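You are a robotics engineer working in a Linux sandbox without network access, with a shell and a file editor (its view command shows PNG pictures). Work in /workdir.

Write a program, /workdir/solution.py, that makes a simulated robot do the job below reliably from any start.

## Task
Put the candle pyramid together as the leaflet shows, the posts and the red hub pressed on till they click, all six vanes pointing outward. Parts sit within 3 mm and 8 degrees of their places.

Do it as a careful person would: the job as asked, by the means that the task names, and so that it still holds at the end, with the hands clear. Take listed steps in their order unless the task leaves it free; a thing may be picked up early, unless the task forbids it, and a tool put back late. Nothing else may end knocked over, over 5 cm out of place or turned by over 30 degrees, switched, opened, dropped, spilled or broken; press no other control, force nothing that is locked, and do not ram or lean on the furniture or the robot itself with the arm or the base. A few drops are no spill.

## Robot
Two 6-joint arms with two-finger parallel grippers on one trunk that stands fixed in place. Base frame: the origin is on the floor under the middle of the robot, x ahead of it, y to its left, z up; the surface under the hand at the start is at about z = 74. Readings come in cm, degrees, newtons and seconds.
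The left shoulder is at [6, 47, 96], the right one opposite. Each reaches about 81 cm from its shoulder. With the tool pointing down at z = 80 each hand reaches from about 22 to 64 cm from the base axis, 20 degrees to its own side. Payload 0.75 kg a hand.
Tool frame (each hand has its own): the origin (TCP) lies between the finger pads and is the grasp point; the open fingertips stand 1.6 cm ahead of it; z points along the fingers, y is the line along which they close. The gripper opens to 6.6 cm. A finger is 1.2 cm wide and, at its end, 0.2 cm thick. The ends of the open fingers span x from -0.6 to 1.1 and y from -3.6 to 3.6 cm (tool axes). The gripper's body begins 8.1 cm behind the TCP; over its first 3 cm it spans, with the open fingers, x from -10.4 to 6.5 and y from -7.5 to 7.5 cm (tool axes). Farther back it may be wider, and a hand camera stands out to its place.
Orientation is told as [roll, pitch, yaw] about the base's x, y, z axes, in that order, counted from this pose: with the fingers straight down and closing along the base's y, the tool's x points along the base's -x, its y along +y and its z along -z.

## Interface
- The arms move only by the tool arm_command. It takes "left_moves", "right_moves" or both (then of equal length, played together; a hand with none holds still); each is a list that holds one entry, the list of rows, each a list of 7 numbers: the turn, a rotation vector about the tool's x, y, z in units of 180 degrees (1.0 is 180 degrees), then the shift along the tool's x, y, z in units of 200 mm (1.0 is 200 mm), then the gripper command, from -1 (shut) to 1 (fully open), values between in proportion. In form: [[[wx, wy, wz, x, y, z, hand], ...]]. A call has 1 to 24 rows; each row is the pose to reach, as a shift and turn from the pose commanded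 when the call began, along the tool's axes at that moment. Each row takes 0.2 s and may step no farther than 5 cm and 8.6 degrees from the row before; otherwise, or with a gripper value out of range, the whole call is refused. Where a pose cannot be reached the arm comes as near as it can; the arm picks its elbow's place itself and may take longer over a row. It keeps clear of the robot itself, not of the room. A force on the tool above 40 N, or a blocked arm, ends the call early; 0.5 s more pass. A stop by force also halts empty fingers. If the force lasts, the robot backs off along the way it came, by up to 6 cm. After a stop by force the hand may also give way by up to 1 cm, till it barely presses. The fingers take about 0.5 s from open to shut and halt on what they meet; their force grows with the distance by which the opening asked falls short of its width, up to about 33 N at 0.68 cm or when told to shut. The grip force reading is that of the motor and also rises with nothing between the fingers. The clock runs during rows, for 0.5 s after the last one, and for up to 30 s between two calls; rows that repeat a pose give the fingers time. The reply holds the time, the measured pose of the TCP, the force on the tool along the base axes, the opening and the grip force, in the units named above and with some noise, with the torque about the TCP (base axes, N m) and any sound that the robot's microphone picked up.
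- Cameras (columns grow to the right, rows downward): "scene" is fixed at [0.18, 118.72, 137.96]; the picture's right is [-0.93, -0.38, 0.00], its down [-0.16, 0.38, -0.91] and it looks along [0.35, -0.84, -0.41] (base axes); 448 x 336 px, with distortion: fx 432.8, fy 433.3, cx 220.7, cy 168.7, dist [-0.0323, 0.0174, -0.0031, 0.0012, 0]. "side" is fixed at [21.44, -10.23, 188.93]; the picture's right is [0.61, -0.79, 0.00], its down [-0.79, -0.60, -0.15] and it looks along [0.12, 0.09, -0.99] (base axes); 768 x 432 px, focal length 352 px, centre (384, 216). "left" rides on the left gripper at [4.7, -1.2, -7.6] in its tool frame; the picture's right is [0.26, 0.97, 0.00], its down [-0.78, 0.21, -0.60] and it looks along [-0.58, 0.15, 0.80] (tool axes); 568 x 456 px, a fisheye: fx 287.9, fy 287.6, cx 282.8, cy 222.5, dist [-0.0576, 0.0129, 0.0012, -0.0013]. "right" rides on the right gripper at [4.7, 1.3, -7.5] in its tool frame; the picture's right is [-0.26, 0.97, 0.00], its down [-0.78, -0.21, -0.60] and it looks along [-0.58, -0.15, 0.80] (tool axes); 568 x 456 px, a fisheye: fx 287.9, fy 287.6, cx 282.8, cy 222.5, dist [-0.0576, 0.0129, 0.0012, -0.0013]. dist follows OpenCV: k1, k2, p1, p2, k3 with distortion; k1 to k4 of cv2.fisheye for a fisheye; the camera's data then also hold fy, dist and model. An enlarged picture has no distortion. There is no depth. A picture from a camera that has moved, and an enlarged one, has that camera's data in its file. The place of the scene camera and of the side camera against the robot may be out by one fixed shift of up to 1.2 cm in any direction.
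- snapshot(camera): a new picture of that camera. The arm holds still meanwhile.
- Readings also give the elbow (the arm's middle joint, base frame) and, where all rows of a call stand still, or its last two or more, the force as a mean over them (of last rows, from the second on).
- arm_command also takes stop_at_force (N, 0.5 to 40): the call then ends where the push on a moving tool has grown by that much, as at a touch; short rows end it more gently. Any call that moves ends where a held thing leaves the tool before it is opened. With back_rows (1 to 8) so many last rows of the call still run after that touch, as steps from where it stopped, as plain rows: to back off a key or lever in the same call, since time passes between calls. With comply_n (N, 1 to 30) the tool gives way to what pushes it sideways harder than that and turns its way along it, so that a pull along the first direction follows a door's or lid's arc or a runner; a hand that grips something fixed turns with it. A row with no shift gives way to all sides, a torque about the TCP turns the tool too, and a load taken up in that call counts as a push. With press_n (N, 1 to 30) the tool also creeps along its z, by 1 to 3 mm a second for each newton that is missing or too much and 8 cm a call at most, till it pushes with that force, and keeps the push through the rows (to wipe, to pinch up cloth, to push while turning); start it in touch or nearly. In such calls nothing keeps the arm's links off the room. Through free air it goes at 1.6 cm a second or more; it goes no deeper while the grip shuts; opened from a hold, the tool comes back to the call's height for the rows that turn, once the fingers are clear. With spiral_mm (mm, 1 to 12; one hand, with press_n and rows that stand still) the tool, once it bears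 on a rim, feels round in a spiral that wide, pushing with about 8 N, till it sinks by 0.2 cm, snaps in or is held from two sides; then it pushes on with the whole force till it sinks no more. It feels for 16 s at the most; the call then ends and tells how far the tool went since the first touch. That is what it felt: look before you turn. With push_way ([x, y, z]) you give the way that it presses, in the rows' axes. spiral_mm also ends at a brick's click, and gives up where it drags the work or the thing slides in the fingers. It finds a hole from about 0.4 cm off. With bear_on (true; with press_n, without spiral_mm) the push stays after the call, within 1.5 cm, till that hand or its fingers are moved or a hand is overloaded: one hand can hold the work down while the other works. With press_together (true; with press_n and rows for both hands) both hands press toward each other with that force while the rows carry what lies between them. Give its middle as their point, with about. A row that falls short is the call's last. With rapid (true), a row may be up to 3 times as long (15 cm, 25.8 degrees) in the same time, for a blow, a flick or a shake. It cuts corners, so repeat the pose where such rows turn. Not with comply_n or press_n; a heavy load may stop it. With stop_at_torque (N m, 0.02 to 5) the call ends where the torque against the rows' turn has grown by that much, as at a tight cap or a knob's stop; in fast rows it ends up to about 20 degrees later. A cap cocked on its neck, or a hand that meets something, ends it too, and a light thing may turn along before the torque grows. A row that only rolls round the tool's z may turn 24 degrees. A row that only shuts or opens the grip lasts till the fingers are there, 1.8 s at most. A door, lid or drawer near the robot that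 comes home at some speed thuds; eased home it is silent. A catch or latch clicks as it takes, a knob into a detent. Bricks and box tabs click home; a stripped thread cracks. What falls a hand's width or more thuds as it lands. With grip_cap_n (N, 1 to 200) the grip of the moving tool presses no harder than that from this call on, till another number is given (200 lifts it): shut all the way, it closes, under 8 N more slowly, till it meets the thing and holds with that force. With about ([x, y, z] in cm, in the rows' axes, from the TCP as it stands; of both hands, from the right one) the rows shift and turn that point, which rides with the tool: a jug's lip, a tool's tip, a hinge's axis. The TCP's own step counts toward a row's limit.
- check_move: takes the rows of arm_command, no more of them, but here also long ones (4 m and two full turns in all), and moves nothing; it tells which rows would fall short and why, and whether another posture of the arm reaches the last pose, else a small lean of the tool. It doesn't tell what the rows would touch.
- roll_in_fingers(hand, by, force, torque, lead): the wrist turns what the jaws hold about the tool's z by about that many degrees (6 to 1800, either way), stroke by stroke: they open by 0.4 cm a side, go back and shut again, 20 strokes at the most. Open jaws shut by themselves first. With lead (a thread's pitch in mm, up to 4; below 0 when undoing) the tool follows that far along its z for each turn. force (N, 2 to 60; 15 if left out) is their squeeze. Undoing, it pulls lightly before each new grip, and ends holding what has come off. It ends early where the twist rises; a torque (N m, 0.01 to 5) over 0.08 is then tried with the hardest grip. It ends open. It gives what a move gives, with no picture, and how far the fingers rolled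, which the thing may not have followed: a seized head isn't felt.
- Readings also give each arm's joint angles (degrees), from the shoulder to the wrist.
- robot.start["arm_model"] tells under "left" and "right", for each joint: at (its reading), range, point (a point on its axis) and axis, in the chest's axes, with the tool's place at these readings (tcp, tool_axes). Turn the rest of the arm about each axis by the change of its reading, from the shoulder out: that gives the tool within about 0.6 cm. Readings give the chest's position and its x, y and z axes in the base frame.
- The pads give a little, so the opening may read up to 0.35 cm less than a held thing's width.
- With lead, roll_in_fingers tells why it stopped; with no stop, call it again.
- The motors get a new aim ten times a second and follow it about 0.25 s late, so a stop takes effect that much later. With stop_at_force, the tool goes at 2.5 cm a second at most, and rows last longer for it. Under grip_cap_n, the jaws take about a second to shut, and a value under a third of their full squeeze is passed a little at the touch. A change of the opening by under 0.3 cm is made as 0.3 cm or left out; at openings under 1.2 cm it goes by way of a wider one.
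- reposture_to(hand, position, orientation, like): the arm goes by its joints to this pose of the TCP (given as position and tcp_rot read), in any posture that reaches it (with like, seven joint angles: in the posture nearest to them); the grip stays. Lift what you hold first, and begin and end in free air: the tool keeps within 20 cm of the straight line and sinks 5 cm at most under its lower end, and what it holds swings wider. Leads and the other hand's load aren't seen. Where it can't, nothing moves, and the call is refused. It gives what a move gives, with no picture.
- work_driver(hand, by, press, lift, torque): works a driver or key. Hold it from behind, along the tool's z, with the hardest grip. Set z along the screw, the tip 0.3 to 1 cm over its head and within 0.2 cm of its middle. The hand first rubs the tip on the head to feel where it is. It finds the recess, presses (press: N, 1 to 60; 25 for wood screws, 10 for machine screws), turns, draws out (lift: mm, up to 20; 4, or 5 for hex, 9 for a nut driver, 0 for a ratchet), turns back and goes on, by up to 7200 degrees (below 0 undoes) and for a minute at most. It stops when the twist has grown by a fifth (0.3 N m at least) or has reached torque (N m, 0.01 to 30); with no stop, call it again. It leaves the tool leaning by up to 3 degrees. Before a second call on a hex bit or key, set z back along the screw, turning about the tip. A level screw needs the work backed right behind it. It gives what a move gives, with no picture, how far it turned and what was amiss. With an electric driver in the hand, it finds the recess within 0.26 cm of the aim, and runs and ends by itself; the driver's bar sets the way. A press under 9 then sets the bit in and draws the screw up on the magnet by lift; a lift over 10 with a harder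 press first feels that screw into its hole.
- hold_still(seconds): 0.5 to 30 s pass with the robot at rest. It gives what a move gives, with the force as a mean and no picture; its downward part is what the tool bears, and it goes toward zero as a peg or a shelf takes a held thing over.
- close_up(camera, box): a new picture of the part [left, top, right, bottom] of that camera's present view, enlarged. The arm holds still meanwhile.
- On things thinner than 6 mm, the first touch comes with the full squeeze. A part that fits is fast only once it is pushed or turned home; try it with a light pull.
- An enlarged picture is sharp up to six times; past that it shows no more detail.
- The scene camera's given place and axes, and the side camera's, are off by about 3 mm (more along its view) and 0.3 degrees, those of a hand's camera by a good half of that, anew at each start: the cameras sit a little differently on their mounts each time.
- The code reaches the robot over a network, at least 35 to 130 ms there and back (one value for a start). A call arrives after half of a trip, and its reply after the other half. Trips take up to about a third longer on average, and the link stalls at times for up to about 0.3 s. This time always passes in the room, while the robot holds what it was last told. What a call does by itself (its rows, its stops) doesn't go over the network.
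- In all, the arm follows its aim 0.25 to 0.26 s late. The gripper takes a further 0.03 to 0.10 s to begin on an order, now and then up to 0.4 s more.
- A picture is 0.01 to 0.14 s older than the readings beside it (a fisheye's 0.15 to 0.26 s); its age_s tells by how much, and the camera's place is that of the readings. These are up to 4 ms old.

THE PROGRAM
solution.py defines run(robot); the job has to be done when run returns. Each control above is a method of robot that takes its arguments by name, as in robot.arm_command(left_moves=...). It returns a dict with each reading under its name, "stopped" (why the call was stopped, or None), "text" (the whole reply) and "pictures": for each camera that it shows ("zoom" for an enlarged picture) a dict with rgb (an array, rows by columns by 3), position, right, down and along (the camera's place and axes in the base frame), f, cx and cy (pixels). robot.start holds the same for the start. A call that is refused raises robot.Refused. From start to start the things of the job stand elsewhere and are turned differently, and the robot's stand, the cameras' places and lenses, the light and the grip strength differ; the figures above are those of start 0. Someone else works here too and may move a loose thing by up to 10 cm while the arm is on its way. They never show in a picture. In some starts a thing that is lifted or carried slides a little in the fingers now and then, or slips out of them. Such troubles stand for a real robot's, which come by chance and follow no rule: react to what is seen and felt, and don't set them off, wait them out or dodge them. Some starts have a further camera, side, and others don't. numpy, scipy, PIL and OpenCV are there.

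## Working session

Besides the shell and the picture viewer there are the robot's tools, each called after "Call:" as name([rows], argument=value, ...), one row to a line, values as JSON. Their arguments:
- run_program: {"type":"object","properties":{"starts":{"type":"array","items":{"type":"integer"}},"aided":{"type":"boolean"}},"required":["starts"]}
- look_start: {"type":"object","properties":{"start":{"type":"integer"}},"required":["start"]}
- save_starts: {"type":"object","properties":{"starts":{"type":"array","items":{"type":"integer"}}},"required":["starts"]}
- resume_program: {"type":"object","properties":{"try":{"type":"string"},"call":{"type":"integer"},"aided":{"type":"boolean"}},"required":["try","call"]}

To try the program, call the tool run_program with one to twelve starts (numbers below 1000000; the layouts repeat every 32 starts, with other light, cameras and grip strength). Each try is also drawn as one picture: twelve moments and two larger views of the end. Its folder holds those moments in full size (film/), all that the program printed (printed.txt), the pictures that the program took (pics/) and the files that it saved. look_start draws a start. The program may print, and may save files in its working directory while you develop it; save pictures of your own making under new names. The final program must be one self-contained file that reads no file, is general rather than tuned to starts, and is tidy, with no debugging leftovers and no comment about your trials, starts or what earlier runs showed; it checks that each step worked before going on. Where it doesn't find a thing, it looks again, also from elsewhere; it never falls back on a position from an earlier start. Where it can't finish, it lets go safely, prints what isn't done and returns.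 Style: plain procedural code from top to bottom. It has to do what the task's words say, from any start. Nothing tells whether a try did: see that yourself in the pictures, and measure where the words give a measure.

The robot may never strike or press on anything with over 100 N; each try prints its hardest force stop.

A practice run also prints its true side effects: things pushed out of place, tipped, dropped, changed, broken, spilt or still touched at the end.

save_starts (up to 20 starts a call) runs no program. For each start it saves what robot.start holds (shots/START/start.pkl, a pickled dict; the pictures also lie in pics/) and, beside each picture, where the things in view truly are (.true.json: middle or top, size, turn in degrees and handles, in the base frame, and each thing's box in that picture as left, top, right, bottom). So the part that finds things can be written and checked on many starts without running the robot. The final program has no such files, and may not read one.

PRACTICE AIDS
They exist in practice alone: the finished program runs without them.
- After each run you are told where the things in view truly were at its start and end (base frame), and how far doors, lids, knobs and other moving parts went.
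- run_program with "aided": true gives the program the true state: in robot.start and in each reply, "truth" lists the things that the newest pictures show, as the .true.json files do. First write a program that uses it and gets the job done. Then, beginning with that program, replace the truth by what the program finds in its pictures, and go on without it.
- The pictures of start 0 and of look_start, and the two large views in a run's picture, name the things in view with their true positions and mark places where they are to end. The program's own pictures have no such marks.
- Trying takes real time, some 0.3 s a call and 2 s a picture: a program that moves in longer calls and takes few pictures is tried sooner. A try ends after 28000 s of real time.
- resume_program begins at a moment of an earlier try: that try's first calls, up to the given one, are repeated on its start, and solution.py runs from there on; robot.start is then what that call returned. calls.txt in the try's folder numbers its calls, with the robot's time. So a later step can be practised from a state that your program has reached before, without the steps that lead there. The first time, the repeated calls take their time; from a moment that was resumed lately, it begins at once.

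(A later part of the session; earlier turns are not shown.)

```bash
cd /workdir && cat src/h_plan.py src/h2_ways.py src/i_see.py src/i2_find.py
```

```text
# ------------------------------------------------------------ choosing grasps

def pinches(point, closing, toward, leans, width, cost=0.0, depth=0.0, final=True):
    """Grasps on a point that lies depth ahead of the TCP, leaning about the closing line.

    pose is the tool in the part's frame as it comes, shut as it holds; a final grasp can put the part in."""
    grasps = []
    for lean in leans:
        z = turn(lean * np.asarray(closing)) @ toward
        for y in (closing, -closing):
            x = np.cross(y, z)
            T = frame(point - depth * z - 0.1 * x, np.stack([x, y, z], 1))
            grasps.append(Record(pose=T, shut=T, width=width, cost=cost + 0.8 * (x[2] > 0.2), final=final))
    return grasps


def upright_pinches(spots, leans):
    return [g for height, width, cost, depth in spots for g in pinches(height * EZ, EY, -EZ, leans, width, cost, depth)]


def askew(grasps, point, angles):
    """The grasps, and the same turned about the part's x; the fingers set the part right as they shut."""
    return grasps + [Record(**{**vars(g), "pose": nudged(g.pose, np.r_[a * EX, ORIGIN], point), "cost": g.cost + 0.4,
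                               "width": g.width + 0.6}) for g in grasps for a in angles]


def vane_pinches():
    """On the head's sides, for putting it in; on the peg, the head's length or the blade, for picking it up."""
    grasps = pinches(1.05 * EZ, EY, -EZ, range(-60, 61, 15), 1.2, 0, 0.8)
    grasps += pinches(-0.65 * EZ, EX, EZ, range(-135, 136, 15), 0.66, 1.0, 1.3, False)
    grasps += askew(pinches(0.38 * EZ, EZ, EX, [*range(30, 151, 15), *range(-150, -29, 15)], 3.2, 0.5, 1.3, False),
                    0.38 * EZ, (-11, 11))
    for along, out in ((4.8, 0.4), (6.8, 1.0)):
        for sign in (1, -1):
            point = along * EX + 1.18 * EZ - sign * out * PITCH[:3, 1]
            grasps += askew(pinches(point, PITCH[:3, 2], sign * PITCH[:3, 1], sign * np.arange(-40, 81, 20), 0.25, 0.3, 0.6,
                                    False), point, (-20, 20))
    return grasps


LEANS = (0, 15, 25, 35, 45, 55, 65, 75, 85, 95, 110, 130, 150, 180)
GRASPS = {
    "turntable": upright_pinches([(13.5, 0.5, 0, 0), (10, 0.5, 0.2, 0), (3.6, 1.6, 1, 0.8)], LEANS),
    "tree": upright_pinches([(2.7, 2.3, 0, 0), (2.7, 2.3, 0.6, 0.9), (4.1, 1.7, 1, 0.7)], LEANS),
    "post": upright_pinches([(9.3, 1.6, 0, 0), (6.5, 1.6, 0, 0), (12.4, 1.8, 0.6, 0), (4.3, 1.6, 0.5, 0),
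                             (9.3, 1.6, 1, 1.0), (4.3, 1.6, 1.2, 1.0), (12.4, 1.8, 1.4, 0.9)], LEANS),
    "crown": [g for along in (3.3, 5) for g in pinches(along * EX + 0.55 * EZ, EY, -EZ, range(-180, 180, 10), 2.4, 0, 1.3)],
    "hub": upright_pinches([(2.35, 2.2, 0, 0.9)], LEANS[:7]),
    "vane": vane_pinches(),
    "candle": upright_pinches([(4.6, 1.35, 0, 0), (4.8, 1.35, 0.7, 1.1), (1.3, 1.35, 1.2, 1.1)], LEANS),
}
HANDLES = {"turntable": upright_pinches([(13.5, 0.5, 0, 0), (10, 0.5, 0.2, 0)], LEANS[:9]),
           "hub": upright_pinches([(3.95, 1.3, 0, 1.1)], LEANS[:9]),
           "base": upright_pinches([(1.05, 2.1, 0, 1.2)], LEANS[:7])}
SPINS = {"base": 15, "turntable": 15, "tree": 15, "post": 15, "crown": 120, "hub": 15, "vane": 360, "candle": 10}
HOVER = {"turntable": 2.4, "tree": 2.0, "post": 2.4, "crown": 6.3, "hub": 2.2, "vane": 2.2, "candle": 2.5}
CLICKING = ("post", "hub")
BACK = 5.0


def spins(kind):
    return np.array([spin(a * EZ) for a in range(0, 360, SPINS[kind])])


def open_span(width, room=2.0):
    return min(width + room, FULL_OPENING)


def backed(T, distance):
    return shifted(T, -distance * T[:3, 2])


def stance_cost(room, arm, q, span, rise):
    """What it costs in nearness to things to come in along the fingers to q, and to rise from there."""
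    T, cost = links(arm.shoulder, q)[2], 0.0
    for pose, wanted in ((T, 0.7), (backed(T, BACK / 2), 1.2), (backed(T, BACK), 1.8), (shifted(T, rise * EZ), 1.2)):
        near = nearest_posture(arm, pose, q)
        if near is None or abs(near - q).max() > 45 or abs(near[4]) < 8 or near[2] < 18:
            return np.inf
        least = arm_gap(room, arm, near, span)
        if least < 0.03:
            return np.inf
        cost += 1.5 * max(1 - least / wanted, 0) ** 2
    return cost


def push_cost(arm, poses):
    """What it costs that a push with a leaning tool twists the soft wrist."""
    lean, out = HAND_LENGTH * poses[:, :2, 2], unit(poses[:, :2, 3] - arm.shoulder[:2])
    return 0.07 * abs((lean * out).sum(1)) + 0.25 * abs((lean * out[:, ::-1] * [1, -1]).sum(1))


def best_stance(room, arm, poses, span, rise, limit=np.inf, pushing=False):
    """The cheapest of the tool poses, with its posture and cost."""
    q, strain = easiest_postures(arm.shoulder, poses)
    strain = strain + pushing * push_cost(arm, poses)
    best = Record(cost=np.inf)
    for k in np.argsort(strain):
        if strain[k] + 0.05 >= min(best.cost, limit):
            break
        cost = strain[k] + stance_cost(room, arm, q[k], span, rise)
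        if cost < best.cost:
            best = Record(cost=cost, pose=poses[k], q=q[k], index=k)
    return best


for kind, grasps in GRASPS.items():
    grasps[:] = [g for g in grasps if all(
        gap(hand_solid(round(open_span(g.width, 1.2), 1)), backed(g.pose, back), SOLIDS[kind].cloud) > 0.1
        for back in (0, 1.5, 3))]


# ------------------------------------------------- planning a part's way to its seat

HAND_OVER_COST = 3.0
MEETING_SPOTS = np.array([(x, y, z) for x in (31, 38) for y in (-12, 0, 12) for z in (90, 98, 107)], float)
MEETINGS = np.array([frame(MEETING_SPOTS[k % len(MEETING_SPOTS)], R)
                     for k, R in enumerate(Rotation.random(6000, random_state=0).as_matrix())])


def new_search(world, part, seats):
    """What the planning for one part keeps at hand."""
    carrier = pose_of(first_of(world, STEPS[part.kind].parent))
    spots = np.array([seat @ turned_by for seat in seats for turned_by in spins(part.kind)])
    search = Record(world=world, kind=part.kind, spots=spots, goals=carrier @ spots, room=room_of(world, [part]), known={})
    search.least = {arm: np.array([easiest_postures(arm.shoulder, search.goals @ g.shut)[1].min() if g.final else np.inf
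                                   for g in GRASPS[part.kind]]) for arm in world.arms.values()}
    return search


def way_in(search, arm, hold):
    """How an arm can put the part into a seat as it holds it."""
    if not hold.final:
        return Record(cost=np.inf)
    stance = best_stance(search.room, arm, search.goals @ hold.shut, open_span(hold.width, 1), HOVER[search.kind],
                         pushing=search.kind in CLICKING)
    seat = search.spots[stance.index] if stance.cost < np.inf else None
    return Record(cost=stance.cost, last_cost=stance.cost, act="place", stance=stance, seat=seat)


def hands_apart(first, second):
    """Whether two hands on one part keep clear of each other as one comes and the other goes."""
    for staying, moving in ((first, second), (second, first)):
        cloud = apply(staying.shut, hand_solid(round(staying.width, 1)).cloud)
        hand = hand_solid(round(open_span(moving.width), 1))
        if any(gap(hand, backed(moving.shut, back), cloud) < 0.7 for back in (0, BACK / 2, BACK)):
            return False
    return True


def meeting(search, giver, hold, grasp, limit):
    """The postures of both arms for a hand-over."""
    taker = other_arm(search.world, giver)
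    poses = MEETINGS @ frame(-MIDDLES[search.kind])
    (giving, first), (taking, second) = (easiest_postures(a.shoulder, poses @ g.shut)
                                         for a, g in ((giver, hold), (taker, grasp)))
    costs = 0.5 * (first + second) + (MEETINGS[:, 2, 3] - 90) / 40
    for k in np.argsort(costs)[:40]:
        if costs[k] >= limit:
            break
        sides = ((giver, giving[k], hold, taker, taking[k]), (taker, taking[k], grasp, giver, giving[k]))
        if all(stance_cost(search.room, arm, q, FULL_OPENING, 0) == 0
               and arm_gap(Record(cloud=arm_cloud(other, beside, 0), table=0), arm, q, g.width) > 0.3
               for arm, q, g, other, beside in sides):
            if body_gap(search.room, SOLIDS[search.kind], poses[k]) > 2:
                return Record(cost=costs[k], giving=giving[k], taking=taking[k])
    return Record(cost=np.inf)


def way_on(search, arm, hold, passes, limit=np.inf):
    """The cheapest way from a hold to a seat, with up to so many hand-overs."""
    key = arm, hold.source, passes
    if key in search.known and (search.known[key][0].cost < np.inf or search.known[key][1] >= limit):
        return search.known[key][0]
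    best, other = way_in(search, arm, hold), other_arm(search.world, arm)
    if passes:
        grasps, turns = GRASPS[search.kind], spins(search.kind)[::max(1, 45 // SPINS[search.kind])]
        least = np.minimum(search.least[other], HAND_OVER_COST + search.least[arm].min() if passes > 1 else np.inf)
        facing = np.array([g.shut[:3, 2] for g in grasps]) @ (hold.shut[:3, 2] @ turns[:, :3, :3]).T
        efforts = HAND_OVER_COST + np.array([g.cost + 9 * (g.shut is not g.pose) for g in grasps])[:, None] + 0.4 * facing
        bounds = efforts + least[:, None]
        for k, t in zip(*np.unravel_index(np.argsort(bounds, None), bounds.shape)):
            allowed = min(best.cost - 0.5, limit, 16)
            if bounds[k, t] >= allowed:
                break
            grasp = turned_grasp(grasps[k], turns[t])
            if hands_apart(hold, grasp):
                rest = way_on(search, other, grasp, passes - 1, allowed - efforts[k, t])
                if efforts[k, t] + rest.cost < allowed:
                    place = meeting(search, arm, hold, grasp, allowed - efforts[k, t] - rest.cost)
                    if place.cost < np.inf:
                        best = Record(cost=efforts[k, t] + rest.cost + place.cost, last_cost=rest.last_cost, act="pass",
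                                      grasp=grasp, meeting=place)
    search.known[key] = best, limit
    return best


def turned_grasp(grasp, turned_by):
    return Record(pose=turned_by @ grasp.pose, shut=turned_by @ grasp.shut, width=grasp.width, final=grasp.final,
                  source=grasp)


def way_up(search, part, limit=np.inf):
    """The cheapest way for a loose part; it begins with picking it up."""
    turns, options = spins(part.kind), []
    for arm in search.world.arms.values():
        passed = HAND_OVER_COST + min(search.least[other_arm(search.world, arm)].min(),
                                      HAND_OVER_COST + search.least[arm].min())
        poses = part.pose @ turns @ np.array([g.pose for g in GRASPS[part.kind]])[:, None]
        strains = easiest_postures(arm.shoulder, poses)[1].min(1)
        for grasp, strain, least, tools in zip(GRASPS[part.kind], strains, search.least[arm], poses):
            effort = grasp.cost + part.spoiled.get((arm.side, id(grasp)), 0)
            options.append((effort + strain + min(least, passed), effort, min(least, passed), arm, grasp, tools))
    best = Record(cost=np.inf)
    for bound, effort, least, arm, grasp, tools in sorted(options, key=lambda option: option[0]):
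        allowed = min(best.cost - 0.2, limit)
        if bound >= allowed:
            break
        stance = best_stance(search.room, arm, tools, open_span(grasp.width), 3, allowed - effort - least)
        if effort + stance.cost + least < allowed:
            grasp = turned_grasp(grasp, turns[stance.index])
            rest = way_on(search, arm, grasp, 2, allowed - effort - stance.cost)
            if effort + stance.cost + rest.cost < allowed:
                best = Record(cost=effort + stance.cost + rest.cost, last_cost=rest.last_cost, act="pick", arm=arm,
                              grasp=grasp, stance=stance)
    return best


# ------------------------------------------------------- seeing known parts

SYMMETRY = {"base": 120, "turntable": 120, "crown": 120, "hub": 60}
ROUND = ("turntable", "tree", "post", "hub", "candle")
HOLD_SLACK = (3, 10, 3, 0.4, 0.15, 0.4)


def blockers(world, views, shown):
    """The pieces of the hands and of other things that may hide the shown parts from the views."""
    things = [(hand_solid(round(arm.opening, 1)), arm.pose, 2 if any(v.arm is arm for v in views) else None)
              for arm in world.arms.values()]
    things += [(SOLIDS[p.kind], pose_of(p), None) for p in world.parts if p not in shown]
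    target, pieces = corners_of(*shown), [np.zeros((0, SIDES + 4, 4))]
    for body, T, count in things:
        for view in views:
            box, pixels = project(view, target), project(view, apply(T, body.corners))
            if np.all(pixels.max(0) > box.min(0) - 20) and np.all(pixels.min(0) < box.max(0) + 20):
                pieces.append(body.planes[:count] @ inv(T))
                break
    return np.concatenate(pieces)


def corners_of(*parts):
    return np.vstack([apply(pose_of(part), SOLIDS[part.kind].corners) for part in parts])


def look_at(arm, *parts):
    return look(arm, corners_of(*parts), 25)


def best_spin(views, S, T, others, widest):
    """T turned about its z to where the holes, and whatever else is not round, fit best."""
    radial = abs((S.edges[:, :2] * S.edges[:, 3:5]).sum(1)) > 0.02 * norm(S.edges[:, :2], axis=1)
    marks = shape([S.edges[radial]], [S.flanks[norm(S.flanks[:, :2], axis=1) > 1]], S.pieces)
    angles = np.arange(-widest, widest + 1, 10)
    tries = [fit(views, [guess(marks, T @ spin(a * EZ), (0.1, 0.1, 8, 0.03, 0.03, 0.03), ORIGIN, others, T[:3, :3])], (11, 4))
             for a in angles]
    return tries[np.argmax([(t.agree - 0.4).sum() - abs(a) / 60 for t, a in zip(tries, angles)])].pose


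def guess_for(world, views, part, slack):
    """A part in its believed pose, with those that stand on it."""
    standing = [p for p in world.parts if p.parent is part and p.kind != "hub"]
    S = joined(SHAPES[part.kind], *[placed(SHAPES[p.kind], p.seat) for p in standing])
    axes = part.holder.pose[:3, :3] if part.holder else np.eye(3)
    return guess(S, pose_of(part), slack, MIDDLES[part.kind], blockers(world, views, [part] + standing), axes)


def restarted(g, T):
    return Record(**{**vars(g), "pose": T, "expected": T})


def refit(world, views, part, slack, search=0.0, widest=0):
    """Fits a part near its believed pose. It may lie as far off as search, and be turned about its z by widest."""
    best = fit(views, [guess_for(world, views, part, slack)])
    if search:
        start = slide(views[0], best.shape, best.expected, search, best.others)
        if norm(apply(start, best.pivot) - apply(best.pose, best.pivot)) > 0.1:
            found = fit(views, [restarted(best, start)])
            best = found if found.score > best.score + 0.02 else best
    if widest:
        widest = widest if riders(world, part) else min(widest, SYMMETRY[part.kind] // 2)
        start = best_spin(views, best.shape, best.pose, best.others, widest)
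        if norm(turn_of(inv(start) @ best.pose)) > 2:
            best = fit(views, [restarted(best, start)], (8, 5, 3, 2))
    best.sure = best.score > 0.25 and best.count > 20
    return best


def see_hold(world, arm, views):
    """Measures how the part lies in the fingers, where it may have swung round. Returns whether it was seen."""
    best = refit(world, views, arm.load, HOLD_SLACK, 0.8)
    if best.score < 0.4:
        for swung in (15, -15, 30, -30, 45, -45, 60, -60, 75, -75, 90, -90):
            start = nudged(best.expected, np.r_[swung * arm.pose[:3, 1], ORIGIN], apply(arm.pose, 0.5 * EZ))
            found = fit(views, [restarted(best, start)])
            if found.score > max(best.score + 0.1, 0.4) and found.count > 40:
                best, found.sure = found, True
    if best.sure:
        arm.load.grip = inv(arm.pose) @ best.pose
    return best.sure


def believe(world, part, T):
    """Takes over a part's pose as seen; a seated part moves or turns what it sits on."""
    if part.holder:
        part.grip = inv(part.holder.pose) @ T
    elif is_loose(part):
        part.pose = T
    else:
        base, old = first_of(world, "base"), pose_of(part)
        base.pose = shifted(base.pose, (T - old)[:3, 3] * [1, 1, 0])
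        turn_in_mind(world, part, turn_of(inv(old) @ T)[2])


def turn_in_mind(world, part, by):
    if part.kind == "base":
        part.pose = part.pose @ spin(by * EZ)
    else:
        first_of(world, "turntable").seat = first_of(world, "turntable").seat @ spin(by * EZ)


def motion_of(kind, old, new):
    """What takes a part from the old pose to the new, leaving out a round part's turn about its axis."""
    R = align(old[:3, 2], new[:3, 2]) if kind in ROUND else new[:3, :3] @ old[:3, :3].T
    return frame(new[:3, 3] - R @ old[:3, 3], R)


# ------------------------------------------------------ finding parts on the table

CELL, LAYER = 0.3, 0.45
FIELD_CORNER, FIELD_SIZE = np.array([12.0, -72.0]), (20, 280, 450)
FIELD_PAINTS = PAINTS[:7]


def leaning(*tilts):
    return [turn(tilt * EY) for tilt in tilts]


# How many there are, the main paint, the ways in which it may lie, its turns about the vertical,
# and how far above the table it may rest.
LYING = {
    "leaflet": (1, "white", leaning(0), range(-30, 31, 3), [0]),
    "wide rack": (3, "rack", leaning(0), range(0, 180, 5), [0]),
    "long rack": (2, "rack", leaning(0), range(0, 180, 5), [0]),
    "turntable": (1, "white", leaning(0, 20, 107), range(0, 360, 15), [0.2, 2.4]),
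    "tree": (3, "green", leaning(0, 80, 102), range(0, 360, 20), [0, 1.2, 2.4]),
    "post": (3, "wood", leaning(0, 10, 80, 90), range(0, 360, 8), [0.2, 2.4]),
    "crown": (1, "brown", leaning(0) + [turn(tilt * EY) @ turn(a * EZ) for tilt in (12, 165) for a in (0, 60)],
              range(0, 360, 10), [0, 2.4]),
    "hub": (1, "red", leaning(0, 20, 143, 180), range(0, 360, 30), [0, 2.4]),
    "vane": (6, "wood", [R @ turn(roll * EX) for R in leaning(-13, 0, 13) for roll in range(-180, 180, 26)],
             range(0, 360, 12), [0, 0.9, 2.4]),
    "candle": (3, "red", leaning(0, 75, 90, 105), range(0, 360, 15), [0.2, 2.4]),
}
LEAST_SCORE = {"vane": 0.57, "post": 0.36, "wide rack": 0.35, "long rack": 0.35}


def mask_fingers(view):
    for corners in finger_corners(view.opening):
        cv2.fillConvexPoly(view.blind, cv2.convexHull(project(view, apply(view.tool, corners)).astype(np.int32)), 1)


def paint_field(views, floor):
    """For each cell of the room over a floor, and each paint, how well the views agree that it has that paint."""
    sums = np.zeros(FIELD_SIZE + (8,), np.float32)
    for view in views:
        seen = 1 - cv2.resize(view.blind, None, fx=0.5, fy=0.5, interpolation=cv2.INTER_AREA).astype(np.float32)
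        maps = np.stack([paint_map(view, paint) * seen for paint in FIELD_PAINTS] + [seen], -1)
        to_pixels = np.array([[view.f, 0, view.centre[0] - 0.5], [0, view.f, view.centre[1] - 0.5], [0, 0, 2]]) @ view.pose[:3, :3].T
        cells = np.stack(np.meshgrid(*map(np.arange, FIELD_SIZE[1:]), indexing="ij"), -1) * CELL + FIELD_CORNER
        local = np.dstack([cells, np.full(FIELD_SIZE[1:], floor)]) - view.pose[:3, 3]
        weight = (np.clip((75 - norm(local, axis=2)) / 30, 0, 1) * (local @ view.pose[:3, 2] > 10)).astype(np.float32)
        for k, layer in enumerate(sums):
            H = to_pixels @ np.column_stack([CELL * EY, CELL * EX, np.r_[FIELD_CORNER, floor + k * LAYER] - view.pose[:3, 3]])
            layer += weight[..., None] * cv2.warpPerspective(maps, H, FIELD_SIZE[:0:-1], flags=cv2.INTER_LINEAR | cv2.WARP_INVERSE_MAP)
    return np.ascontiguousarray(np.moveaxis(sums[..., :7] / (sums[..., 7:] + 0.3), -1, 0))


def probes(kind, R, lift):
    """Points in and beside a part that rests in an attitude, with their paints and weights, and the part's pose."""
    T = frame(-R @ MIDDLES[kind], R)
    T = shifted(T, (lift - apply(T, SOLIDS[kind].corners)[:, 2].min()) * EZ)
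    S, eye = placed(SHAPES[kind], T), 500 * EZ
    edges = S.edges[S.edges[:, 13] < 2]
    inner = np.vstack([np.c_[edges[:, :3] - 0.17 * (edges[:, 6:9] + edges[:, 9:12]), edges[:, 12]], S.flanks[:, [0, 1, 2, 8]]])
    rows = outline(S, eye)
    outer = np.c_[rows[:, :3] + 0.6 * unit(rows[:, 6:9] * [1, 1, 0]), rows[:, 9]][rows[:, 10] == 0]
    outer = outer[~hidden(outer[:, :3] - 30 * EZ, eye, S.pieces)]
    groups = []
    for points, count, weight in ((inner, 40, 1), (outer, 24, -0.6)):
        points = points[(points[:, 2] < (FIELD_SIZE[0] - 1) * LAYER) & (points[:, 3] < len(FIELD_PAINTS))]
        chosen = np.random.default_rng(0).permutation(np.linspace(0, len(points) - 1, count).astype(int))
        groups.append(np.c_[points[chosen], np.full(count, weight / count)])
    return np.vstack(groups), T


def proposals(field, floor, kind):
    """Poses in which a part would fill cells of its paint and have none beside it, the best first."""
    _, paint, attitudes, yaws, lifts = LYING[kind]
    likely = cv2.dilate(field[PAINTS.index(paint)].max(0), np.ones((3, 3)))[::2, ::2] > 0.55
    seeds = np.argwhere(likely) * 2
    strides, flat, found = np.array(field.strides) // field.itemsize, field.ravel(), []
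    for R in attitudes:
        for lift in lifts:
            points, T = probes(kind, R, lift)
            for yaw in yaws[:1] if kind in ROUND and R[2, 2] > 0.999 else yaws:
                cells = (apply(spin(yaw * EZ), points[:, :3]) / [CELL, CELL, LAYER]).round().astype(int)
                offsets = np.c_[points[:, 3].astype(int), cells[:, [2, 0, 1]]] @ strides
                spots = seeds[flat.take(seeds @ strides[2:] + offsets[:8, None], mode="clip").mean(0) > 0.4]
                scores = points[:, 4] @ flat.take(spots @ strides[2:] + offsets[:, None], mode="clip")
                for k in np.argsort(-scores)[:12]:
                    found.append((scores[k], spots[k], yaw, T))
    found.sort(key=lambda entry: -entry[0])
    return [(score, frame([*(FIELD_CORNER + spot * CELL), floor], turn(yaw * EZ)) @ T) for score, spot, yaw, T in found[:6000]
            if score > 0.25]


def overlaps(kind, T, parts):
    """Whether a part in this pose would reach deep into one of the parts."""
    cloud = apply(T, SOLIDS[kind].cloud).astype(np.float32)
    for part in parts:
        planes, local = SOLIDS[part.kind].planes, apply(inv(pose_of(part)), cloud[::3])
        if norm(local.mean(0)) < 35:
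            depth = (planes[..., :3] @ local.T + planes[..., 3:]).max(1).min(0)
            if (depth < (0.4 if part.kind == kind else -0.2)).mean() > 0.35:
                return True
    return False


def find(world, views, field, floor, kind, count):
    """The poses of up to so many parts of a kind that are not among the known ones."""
    S, middle, known = SHAPES[kind], MIDDLES[kind], [part for part in world.parts if not part.lost]
    poses = np.array([T for _, T in proposals(field, floor, kind)]).reshape(-1, 4, 4)
    marks = np.array([middle, middle + 3 * EZ] + [middle + 3 * EX] * (kind not in ROUND))
    found = []
    for _ in range(2 * count + 6):
        if not len(poses):
            break
        places = marks @ poses[:, :3, :3].transpose(0, 2, 1) + poses[:, None, :3, 3]
        near, starts = norm((places[:, 0] - places[0, 0])[:, :2], axis=1) < 2, []
        for k in np.flatnonzero(near):
            if len(starts) < 5 and all(norm(places[k] - places[j], axis=1).max() > 1.6 for j in starts):
                starts.append(k)
        starts, spot, poses = poses[starts], places[0, 0], poses[~near]
        if overlaps(kind, starts[0], known):
            continue
        seeing = [view for view in views if kind == "leaflet" or in_sight(view, project(view, spot))]
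        seeing = sorted(seeing, key=lambda view: norm(view.pose[:3, 3] - spot))[:8]
        others = np.concatenate([np.zeros((0, SIDES + 4, 4))] + [SOLIDS[p.kind].planes @ inv(pose_of(p)) for p in known
                                                                if norm(pose_of(p)[:3, 3] - spot) < 16])

        def fitted(T):
            slack = (10, 10, 10, 0.7, 0.7, 0.7) if kind in STEPS else (0.1, 0.1, 5, 1, 1, 0.05)
            return fit(seeing, [guess(S, T, slack, middle, others)], (12, 8, 5, 3, 2), most=250)

        best = max(map(fitted, starts), key=lambda g: g.score)
        if kind == "vane":
            flipped = best.pose @ frame(2.36 * EZ) @ spin(180 * EX)
            best = max(best, fitted(flipped), key=lambda g: g.score)
        if best.score > LEAST_SCORE.get(kind, 0.42) and not overlaps(kind, best.pose, known):
            found.append(best)
            known.append(new_part(kind, best.pose))
            if sum(g.score > LEAST_SCORE.get(kind, 0.42) + 0.05 for g in found) == count:
                break
    return sorted(found, key=lambda g: -g.score)[:count]


def new_part(kind, pose):
    return Record(kind=kind, pose=pose, parent=None, holder=None, lost=False, spoiled={})
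```

```bash
cd /workdir && cat src/j_act.py src/k_do.py src/l_place.py src/m_job.py src/n_survey.py
```

```text
# ------------------------------------------------------------- getting around

SIGHT = unit([-0.26, 0, 0.96])
VIEW_TURNS = np.array([tool_turn(tilt, heading, roll) for heading in range(-180, 180, 12)
                       for roll, tilts in ((0, (-10, 5, 20, 35, 50, 62)), (180, (20, 35, 50, 65, 80))) for tilt in tilts])


def go(world, arm, goal, span=None):
    """Takes the arm round everything to a posture. Where the wrist is straight, it goes by its joints."""
    span = arm.span if span is None else span
    width = arm.opening if arm.load else max(span, arm.opening)
    path = next(filter(None, (route(world, arm, goal, width, margin) for margin in (2.0, 1.3, 0.7))), None)
    if path is None:
        other = other_arm(world, arm)
        return not other.load and not is_parked(other) and goal is not arm.rest and park(world, other) and go(world, arm, goal, span)
    pending = []
    for a, b in zip([arm.q, *path], path):
        steps = np.linspace(a, b, 60)
        straight = np.flatnonzero(abs(steps[:, 4]) < 8)
        if len(straight):
            entry, way_out = steps[max(straight[0] - 1, 0)], steps[min(straight[-1] + 1, 59)]
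            if straight[0] and follow(arm, pending + [entry], rest=0, span=span):
                return False
            for q in np.linspace(entry, way_out, int(travel(arm, entry, way_out) / 15) + 2)[1:]:
                anchor(arm, q)
            pending = []
        pending.append(b)
    return not follow(arm, pending, span=span)


def glide(arm, T, pace=1.5, **options):
    """Moves the tool straight to T."""
    path = straight_path(arm, arm.q, T)
    return "out of reach" if path is None else follow(arm, path, pace, **options)


def is_parked(arm):
    return travel(arm, arm.q, arm.rest) < 3


def park(world, arm):
    return is_parked(arm) or go(world, arm, arm.rest)


def make_way(world, arm, q):
    """Parks the other arm if it is idle and near to the posture q of this one."""
    other = other_arm(world, arm)
    apart = cKDTree(arm_cloud(other, other.q, 0)[::8]).query(arm_cloud(arm, q, 0)[::8])[0].min()
    if apart < 10 and not other.load:
        park(world, other)


def viewpoint(world, arm, points, dip, distances=(17, 21, 27), shown=()):
    """A posture from which the arm's camera sees the points, looking down by about dip."""
    focus, room = points.mean(0), room_for(world, arm)
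    sights = np.tile(VIEW_TURNS @ SIGHT, (len(distances), 1))
    eyes = focus - sights * np.repeat(distances, len(VIEW_TURNS))[:, None]
    poses = np.tile(np.eye(4), (len(eyes), 1, 1))
    poses[:, :3, :3] = np.tile(VIEW_TURNS, (len(distances), 1, 1))
    poses[:, :3, 3] = eyes - poses[:, :3, :3] @ arm.mount[:3, 3]
    q, costs = easiest_postures(arm.shoulder, poses)
    costs = 0.5 * costs + norm(eyes - focus, axis=1) / 8 + ((np.degrees(np.arcsin(-sights[:, 2])) - dip) / 14) ** 2
    costs += np.nan_to_num(norm(q - arm.q, axis=1)) / 200
    other = other_arm(world, arm)
    pieces = np.concatenate([hand_solid(round(other.opening, 1)).planes @ inv(other.pose)]
                            + [SOLIDS[p.kind].planes @ inv(pose_of(p)) for p in world.parts if p not in shown])
    ahead = Record(table=room.table, cloud=apply(shifted(other.pose, -4 * EZ), hand_solid(3).cloud).astype(np.float32))
    best, goal = np.inf, None
    for k in np.argsort(costs):
        if costs[k] >= best:
            break
        cost = costs[k] + 6 * hidden(points, eyes[k], pieces).mean()
        if cost < best and min(arm_gap(r, arm, q[k], FULL_OPENING, arm.load) for r in (room, ahead)) > 2.4:
            best, goal = cost, q[k]
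    return goal


def watch(world, arm, points, dip, distances=(17, 21, 27), shown=()):
    """Takes an arm to where its camera sees the points."""
    goal = viewpoint(world, arm, points, dip, distances, shown)
    return goal is not None and go(world, arm, goal, None if arm.load else FULL_OPENING)


# ------------------------------------------------------ gripping and handing over

EMPTY = 0.04


def settle(arm, point, tolerance=0.15):
    for _ in range(3):
        if norm(point - arm.pose[:3, 3]) > tolerance:
            steer(arm, arm.pose[:3, 3], point - arm.pose[:3, 3], weights=(1, 1, 1))


def reach_for(world, arm, part, grasp, q):
    """Brings the open fingers round a part, by sight.

    Returns None, or its pose as this hand sees it: without and with a round part's turn about its axis."""
    T, start, views = links(arm.shoulder, q)[2], pose_of(part), []
    make_way(world, arm, q)
    if not go(world, arm, nearest_posture(arm, backed(T, BACK), q), open_span(grasp.width)):
        return None
    slack = (4, 4, 4, 0.6, 0.6, 0.6) if part.holder else (4, 4, 6, 1, 1, 0.3)
    for back, search, widest in ((1.8, 2.5, 60 * (part.kind in SYMMETRY)), (0, 0, 0)):
        views.append(look_at(arm, part))
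        found = refit(world, views, part, slack, search, widest)
        if not found.sure:
            part.lost = True
            return None
        believe(world, part, found.pose)
        goal = motion_of(part.kind, start, found.pose) @ T
        if norm(goal[:3, 3] - T[:3, 3]) > 2 or norm(turn_of(inv(T) @ goal)) > 20:
            return None
        if glide(arm, backed(goal, back), 0.8 + back / 3):
            return None
    settle(arm, goal[:3, 3])
    return motion_of(part.kind, start, found.pose) @ start, found.pose


def shut_on(arm, grasp, seen):
    """Shuts the fingers. Returns where that leaves the part in them, or None if they are empty."""
    set_fingers(arm, 0, 5)
    if arm.opening < max(0.6 * grasp.width - 0.75, EMPTY):
        return None
    plain, grip = inv(grasp.shut) @ grasp.pose @ inv(arm.pose) @ np.array(seen)
    return shifted(grip, -(plain @ grasp.shut)[1, 3] * EY)


def take_hold(arm, part, grasp, grip):
    part.holder, part.grip, part.grasp, arm.load = arm, grip, grasp, part


def let_go(arm):
    """Opens the fingers a little and draws them back."""
    set_fingers(arm, open_span(max(arm.opening, 0.3), 1.4), 4)
    for back in (BACK, BACK / 2):
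        if glide(arm, backed(arm.pose, back), 1.0) != "out of reach":
            break


def still_held(world, arm):
    """Checks by the opening and by sight that the hand has its part, and how."""
    part = arm.load
    seen = see_hold(world, arm, [look_at(arm, part)])
    if arm.opening < (EMPTY if part.grasp.width < 1 else 0.3) and not (seen and part.kind == "vane"):
        part.pose, part.holder, part.lost, arm.load = pose_of(part), None, True, None
    return arm.load is part


def pick(world, part, way):
    arm, grasp = way.arm, way.grasp
    seen = reach_for(world, arm, part, grasp, way.stance.q)
    if seen is None:
        return False
    grip = shut_on(arm, grasp, seen)
    if grip is None:
        part.lost = True
        let_go(arm)
        return False
    take_hold(arm, part, grasp, grip)
    glide(arm, shifted(arm.pose, 3.5 * EZ), 1.0, free=False)
    return True


def hand_over(world, part, way):
    giver, taker = part.holder, other_arm(world, part.holder)
    make_way(world, giver, way.meeting.giving)
    if not go(world, giver, way.meeting.giving):
        return False
    seen = reach_for(world, taker, part, way.grasp, way.meeting.taking)
    if seen is None:
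        return False
    grip = shut_on(taker, way.grasp, seen)
    if grip is None:
        let_go(taker)
        return False
    giver.load = None
    take_hold(taker, part, way.grasp, grip)
    let_go(giver)
    return True


def hold_of(part):
    """The grasp as it is by the last measurement."""
    G = inv(part.grip)
    return Record(pose=G, shut=G, width=max(part.holder.opening, 0.2) + 0.2, final=part.grasp.final, source=None)


# ---------------------------------------------------------- putting a part in

def landmark(world, kind):
    """What shows where a seat is. The shaft is too thin for that, but it stands in the middle of the base."""
    return first_of(world, "base" if kind == "hub" else STEPS[kind].parent)


def seat_pose(world, kind, seat, mark_pose=None):
    T = pose_of(first_of(world, STEPS[kind].parent)) @ seat
    return T if mark_pose is None else mark_pose @ inv(pose_of(landmark(world, kind))) @ T


def look_at_seat(world, arm, part):
    return look(arm, np.vstack([corners_of(landmark(world, part.kind)),
                                apply(pose_of(part), [ORIGIN, 1.5 * MIDDLES[part.kind]])]), 20)


def see_seat(world, part, seat, arms, widest):
    """Sees a held part and its seat together. Returns the pose that it is to take as its hand reckons, or None."""
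    mark, slack = landmark(world, part.kind), (0.8, 0.8, 6, 0.5, 0.5, 0.4)
    views = [look_at_seat(world, arm, part) for arm in arms]
    found = refit(world, views[-1:], mark, slack, 2.0, widest * (mark.kind != "base"))
    if not found.sure:
        mark.lost = True
        return None
    believe(world, mark, found.pose)
    below, above = guess_for(world, views, mark, slack), guess_for(world, views, part, HOLD_SLACK)
    fit(views, [below, above], view_slack=(1, 1, 1, 0.3, 0.3, 0.3))
    if above.score < 0.2:
        return None
    part.grip = inv(part.holder.pose) @ above.pose
    return motion_of(part.kind, above.pose, seat_pose(world, part.kind, seat, below.pose)) @ above.pose


def see_amiss(world, part, seat, arm):
    """Sees how a part lies in its seat; under load the hand is not where it reads. Returns it and the seat, or None."""
    views, mark = [look_at_seat(world, arm, part)], landmark(world, part.kind)
    below = refit(world, views, mark, (3, 3, 6, 1, 1, 1), 2.0)
    above = refit(world, views, part, HOLD_SLACK if part.holder is arm else (5, 5, 5, 0.6, 0.6, 0.6), 1.2)
    if not below.sure or not above.sure:
        return None
    return above.pose, motion_of(part.kind, above.pose, seat_pose(world, part.kind, seat, below.pose)) @ above.pose


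def tip_of(kind):
    """The point of a part that enters first."""
    return -STEPS[kind].depth * EZ * (kind not in ("crown", "hub", "candle"))


def step_to(part, goal, height, free=True):
    """Steers the part's tip to a height over its place. Returns what is then amiss."""
    tip = tip_of(part.kind)
    aim = apply(goal, tip + height * EZ)
    steer(part.holder, apply(pose_of(part), tip), aim - apply(pose_of(part), tip), free)
    return apply(pose_of(part), tip) - aim


def lower_in(part, goal):
    """Brings the tip close over its hole, and then half a centimetre into it."""
    depth = STEPS[part.kind].depth
    for height in (depth + 0.5, depth + 0.25):
        miss = step_to(part, goal, height)
    for _ in range(4):
        if norm(miss[:2]) > (0.05 if part.kind in ("vane", "hub") else 0.08) or miss[2] > 0.2:
            miss = step_to(part, goal, depth + 0.15)
    step_to(part, goal, depth - 0.15, False)
    if 0.05 < step_to(part, goal, depth - 0.55, False)[2] < 0.45:
        step_to(part, goal, depth - 0.8, False)


def hover(part, goal, height, free=True):
    return glide(part.holder, goal @ frame(height * EZ) @ inv(part.grip), 0.7, free=free)


def call_helper(world, part, seat, arms):
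    """Takes the other hand's camera to where it sees the part go in."""
    helper, depth = other_arm(world, part.holder), STEPS[part.kind].depth
    around_tip = [polar(0.9, a, z) for a in (0, 120, 240) for z in (depth + 0.1, depth + 0.8)] + tip_of(part.kind)
    if watch(world, helper, apply(seat_pose(world, part.kind, seat), around_tip), 15 if part.kind == "hub" else 28, shown=[part]):
        arms.append(helper)


def enter(world, part, seat, arms):
    """Tries till the part's tip is seen to be in its hole. Returns the pose that it is to take, or None."""
    kind, depth = part.kind, STEPS[part.kind].depth
    for attempt in range(6):
        if len(arms) == 1 and (kind in ("hub", "vane") or attempt == 2):
            call_helper(world, part, seat, arms)
        goal = see_seat(world, part, seat, arms, 180 if attempt == 0 else 10)
        if goal is not None and attempt == 0:
            goal = None if hover(part, goal, HOVER[kind]) else see_seat(world, part, seat, arms, 0)
        if goal is not None and kind == "crown":
            for height in np.arange(pose_of(part)[2, 3] - goal[2, 3] - 0.5, 2.3, -0.5):
                step_to(part, goal, height)
            goal = see_seat(world, part, seat, arms, 0)
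        if goal is None:
            return None
        lower_in(part, goal)
        seen = see_amiss(world, part, seat, arms[-1])
        if seen and (apply(seen[0], tip_of(kind)) - apply(seen[1], tip_of(kind)))[2] < depth - 0.35:
            return goal
        if part.holder.opening < EMPTY or hover(part, goal, depth + 1.1, False):
            return None
    return None


def press_home(world, part, arm, seat, watcher):
    """Pushes harder and harder till it clicks. Returns whether it did.

    The hub is kept in the middle by sight: a shaft that leans on the crown would lever the posts out."""
    start, clicks, aside, point = arm.q, arm.clicks, np.zeros(3), arm.pose[:3, 3]
    foot = np.r_[pose_of(part)[:2, 3], point[2]]
    for force in range(5, 30, 3):
        if push_down(arm, start, foot, force, aside) or arm.clicks != clicks or norm(arm.pose[:3, 3] - point) > 2.5:
            break
        seen = part.kind == "hub" and see_amiss(world, part, seat, watcher)
        if seen:
            aside = np.clip(aside - (seen[0] - seen[1])[:3, 3] * [1, 1, 0], -1.2, 1.2)
    clicked = arm.clicks > clicks
    push_down(arm, np.r_[arm.q[:3], start[3:]], foot, 0)
    return clicked


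def place(world, part, way):
    """Puts the held part in, presses it home, lets go and checks how it sits."""
    arm, kind = part.holder, part.kind
    make_way(world, arm, way.stance.q)
    above = (nearest_posture(arm, shifted(way.stance.pose, (HOVER[kind] + more) * EZ), way.stance.q) for more in (1.3, 0))
    if not go(world, arm, next(q for q in above if q is not None)):
        return False
    arms = [arm]
    goal = enter(world, part, way.seat, arms)
    if goal is None:
        if arm.pose[2, 3] < way.stance.pose[2, 3] + HOVER[kind]:
            glide(arm, shifted(arm.pose, HOVER[kind] * EZ), 0.7, free=False)
        return False
    for height in (0.25, 0.05) if kind in CLICKING else (0.2, -0.05, -0.25):
        step_to(part, goal, height, False)
    home = kind not in CLICKING or any(press_home(world, part, arm, way.seat, arms[-1]) for _ in range(2))
    part.seat = way.seat @ spin(turn_of(inv(seat_pose(world, kind, way.seat)) @ goal)[2] * (kind in ROUND) * EZ)
    part.parent, part.holder, arm.load = first_of(world, STEPS[kind].parent), None, None
    let_go(arm)
    return sits_well(world, part, arms[-1], 0.3 if home else 0.1)


def sits_well(world, part, arm, highest):
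    """Looks at a part that was put in. One that is not home counts as loose again."""
    seen = see_amiss(world, part, part.seat, arm)
    if seen:
        off = inv(seen[1]) @ seen[0]
        if norm(off[:2, 3]) < 0.45 and off[2, 3] < highest and angle(off[:3, 2], EZ) < 7:
            return True
    part.pose, part.parent, part.lost = seen[0] if seen else pose_of(part), None, not seen
    return False


# ------------------------------------------------- turning the rotor or the base

def arc(part, T, by):
    """The tool's poses as it turns a part about its upright axis."""
    return [nudged(T, np.r_[a * EZ, ORIGIN], pose_of(part)[:3, 3]) for a in np.linspace(0, by, int(abs(by) / 4) + 2)[1:]]


def arc_path(arm, part, q, by):
    path = [q]
    for T in arc(part, links(arm.shoulder, q)[2], by):
        path.append(nearest_posture(arm, T, path[-1]))
        if path[-1] is None or abs(path[-1] - path[-2]).max() > 20 or abs(path[-1][4]) < 10:
            return None
    return path[1:]


def way_round(world, part, by):
    """The hand and the grasp with which to turn a part."""
    rotor = part if part.kind == "base" else first_of(world, "turntable")
    room, still = room_of(world), room_of(world, [rotor] + riders(world, rotor))
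    spots = [s @ t for s in (ring(8.8, 0, 3, 60) if part.kind == "base" else [np.eye(4)]) for t in spins(part.kind)]
    grasps = [turned_grasp(g, spot) for g in HANDLES[part.kind] for spot in spots]
    starts = pose_of(part) @ np.array([g.pose for g in grasps])
    ends = nudged(np.eye(4), np.r_[by * EZ, ORIGIN], pose_of(part)[:3, 3]) @ starts
    best = Record(cost=np.inf)
    for arm in [arm for arm in world.arms.values() if not arm.load]:
        q, costs = easiest_postures(arm.shoulder, starts)
        costs = costs + easiest_postures(arm.shoulder, ends)[1] + [g.source.cost for g in grasps]
        for k in np.argsort(costs):
            if costs[k] >= best.cost:
                break
            span, path = open_span(grasps[k].width), arc_path(arm, part, q[k], by)
            if path and all(arm_gap(still, arm, step, span) > 0.8 for step in path[::2]):
                cost = costs[k] + stance_cost(room, arm, q[k], span, 0) + stance_cost(still, arm, path[-1], span, 0)
                if cost < best.cost:
                    best = Record(cost=cost, arm=arm, grasp=grasps[k], q=q[k], by=by)
    return best


def swing(world, part, by):
    """Turns the base, the turntable or the hub by that much, or by as much of it as one stroke allows."""
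    ways = [way_round(world, part, stroke) for stroke in {by, *np.clip(by, [-70, -45, -25], [70, 45, 25])}]
    way = min(ways, key=lambda w: w.cost - abs(getattr(w, "by", 0)) / 12)
    if np.isinf(way.cost):
        return False
    arm = way.arm
    if reach_for(world, arm, part, way.grasp, way.q) is None:
        return False
    set_fingers(arm, 0, 5)
    path = arc_path(arm, part, arm.q, way.by)
    turned_round = arm.opening > EMPTY and path is not None and not follow(arm, path, 1.5, free=False)
    if turned_round:
        turn_in_mind(world, part, way.by)
    let_go(arm)
    found = refit(world, [look_at(arm, part)], part, (1, 1, 8, 0.6, 0.6, 0.4), 2.0, 60)
    if found.sure:
        believe(world, part, found.pose)
    return turned_round


# ------------------------------------------------------------------ the job

def seats_to_fill(world, kind):
    """The free seats; of the posts' seats the farthest, since a post is in the way of those behind it."""
    seats, base = free_seats(world, kind), first_of(world, "base")
    return [max(seats, key=lambda seat: (base.pose @ seat)[0, 3])] if kind == "post" else seats


def next_way(world, kind, limit=np.inf):
    """The part to go on with, and what to do with it."""
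    best = Record(cost=np.inf, last_cost=np.inf)
    held = [arm.load for arm in world.arms.values() if arm.load]
    for part in held or [p for p in world.parts if p.kind == kind and is_loose(p) and not p.lost]:
        search, allowed = new_search(world, part, seats_to_fill(world, kind)), min(best.cost - 0.3, limit)
        way = way_on(search, part.holder, hold_of(part), 2, allowed) if held else way_up(search, part, allowed)
        if way.cost < allowed:
            best, way.part = way, part
    return best


def better_turn(world, kind, way):
    """By how much to turn the rotor to make the way easier; 0 if it is easy enough as it is."""
    carrier, best, limit = first_of(world, STEPS[kind].parent), 0, way.cost - 1.5
    if kind in ("tree", "vane") and way.last_cost > 1.2:
        for by in (30, -30, 60, -60, 90, -90, 120, -120, 150, -150, 180):
            turn_in_mind(world, carrier, by)
            cost = next_way(world, kind, limit - abs(by) / 60).cost + abs(by) / 60
            turn_in_mind(world, carrier, -by)
            if cost < limit:
                best, limit = by, cost
    return best


def fit_part(world, kind):
    """Works till one more part of the kind sits in its place. Returns whether it does."""
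    missing = len(free_seats(world, kind))
    for _ in range(9):
        for arm in world.arms.values():
            if arm.load:
                still_held(world, arm)
        way = next_way(world, kind)
        by = better_turn(world, kind, way)
        if by:
            swing(world, first_of(world, STEPS[kind].parent), by)
        elif way.cost < np.inf:
            {"pick": pick, "pass": hand_over, "place": place}[way.act](world, way.part, way)
        else:
            return False
        if len(free_seats(world, kind)) < missing:
            return True
    return False


# ------------------------------------------------------------ looking over the table

TABLE_SPOTS = np.array([(x, y, 76) for x in range(26, 76, 6) for y in range(-48, 49, 6)], float)
PICTURE_MIDDLE = unit([-0.37, 0, 0.93])


def lookouts(world, arm, points, count, distances, ways):
    """Postures from which the camera sees the points from new sides; ways lists from where they were seen."""
    chance, room = world.chance, room_for(world, arm)
    turns = np.array([tool_turn(*chance.uniform((-15, -180, -45), (50, 180, 45))) for _ in range(5000)])
    sights = turns @ PICTURE_MIDDLE
    eyes = chance.choice(points, len(turns)) - sights * chance.uniform(*distances, (len(turns), 1))
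    poses = np.array([frame(eye - R @ arm.mount[:3, 3], R) for eye, R in zip(eyes, turns)])
    q, strain = easiest_postures(arm.shoulder, poses)
    easy = (strain < 1.5) & (poses[:, 2, 3] > world.table + 3) & (eyes[:, 0] > 20)
    q, eyes, sights = q[easy], eyes[easy], sights[easy]
    toward = unit(points - eyes[:, None])
    worth = ((toward * sights[:, None]).sum(2) > 0.92) * np.minimum(distances[1] / norm(points - eyes[:, None], axis=2), 1) ** 2
    chosen, usable = [], np.ones(len(q), bool)
    while len(chosen) < count and usable.any():
        novelty = np.min([norm(toward - way, axis=2) for way in ways] + [np.full(worth.shape, 0.6)], 0)
        seen = sum(way.any(1) for way in ways)
        k = np.argmax(usable * (0.01 + (worth * novelty / (1 + seen) ** 1.5).sum(1)))
        usable[k] = False
        if arm_gap(room, arm, q[k], FULL_OPENING, arm.load) > 2.4:
            chosen.append(q[k])
            ways.append(toward[k] * (worth[k] > 0)[:, None])
    return chosen


def tour(world, arm, points, count, distances, ways, box=None):
    """Takes pictures of the points from many sides."""
    park(world, other_arm(world, arm))
    stops, views = lookouts(world, arm, points, count, distances, ways), []
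    while stops:
        q = stops.pop(np.argmin([travel(arm, arm.q, stop) for stop in stops]))
        if go(world, arm, q, None if arm.load else FULL_OPENING):
            views.append(look(arm, box))
    return views


def new_world(robot):
    """Till the table has been seen, all the room up to the height of the tallest part counts as taken."""
    unseen = cloud_of([box_corners((64, 66), (-120, 60), (92, 108))], 1.5)
    return Record(robot=robot, arms={side: new_arm(robot, side) for side in ("left", "right")}, parts=[], fixtures=unseen,
                  table=TABLE_HEIGHT + 21, chance=np.random.default_rng(0), sightings=[], tuning=np.zeros(24))


def balance_white(arm, views):
    """Takes the colour cast out of a camera's pictures, by the mat."""
    pixels = np.hstack([view.rgb[::6, ::6] for view in views])
    colour = np.median(pixels[likeness(tones(pixels), PAINT_TABLE[PAINTS.index("mat")]) > 0.5], 0)
    arm.gains = np.clip(np.nan_to_num(MAT_COLOUR * colour[1] / colour, nan=1), 0.9, 1.1).astype(np.float32)
    for view in views:
        view.rgb *= arm.gains
```

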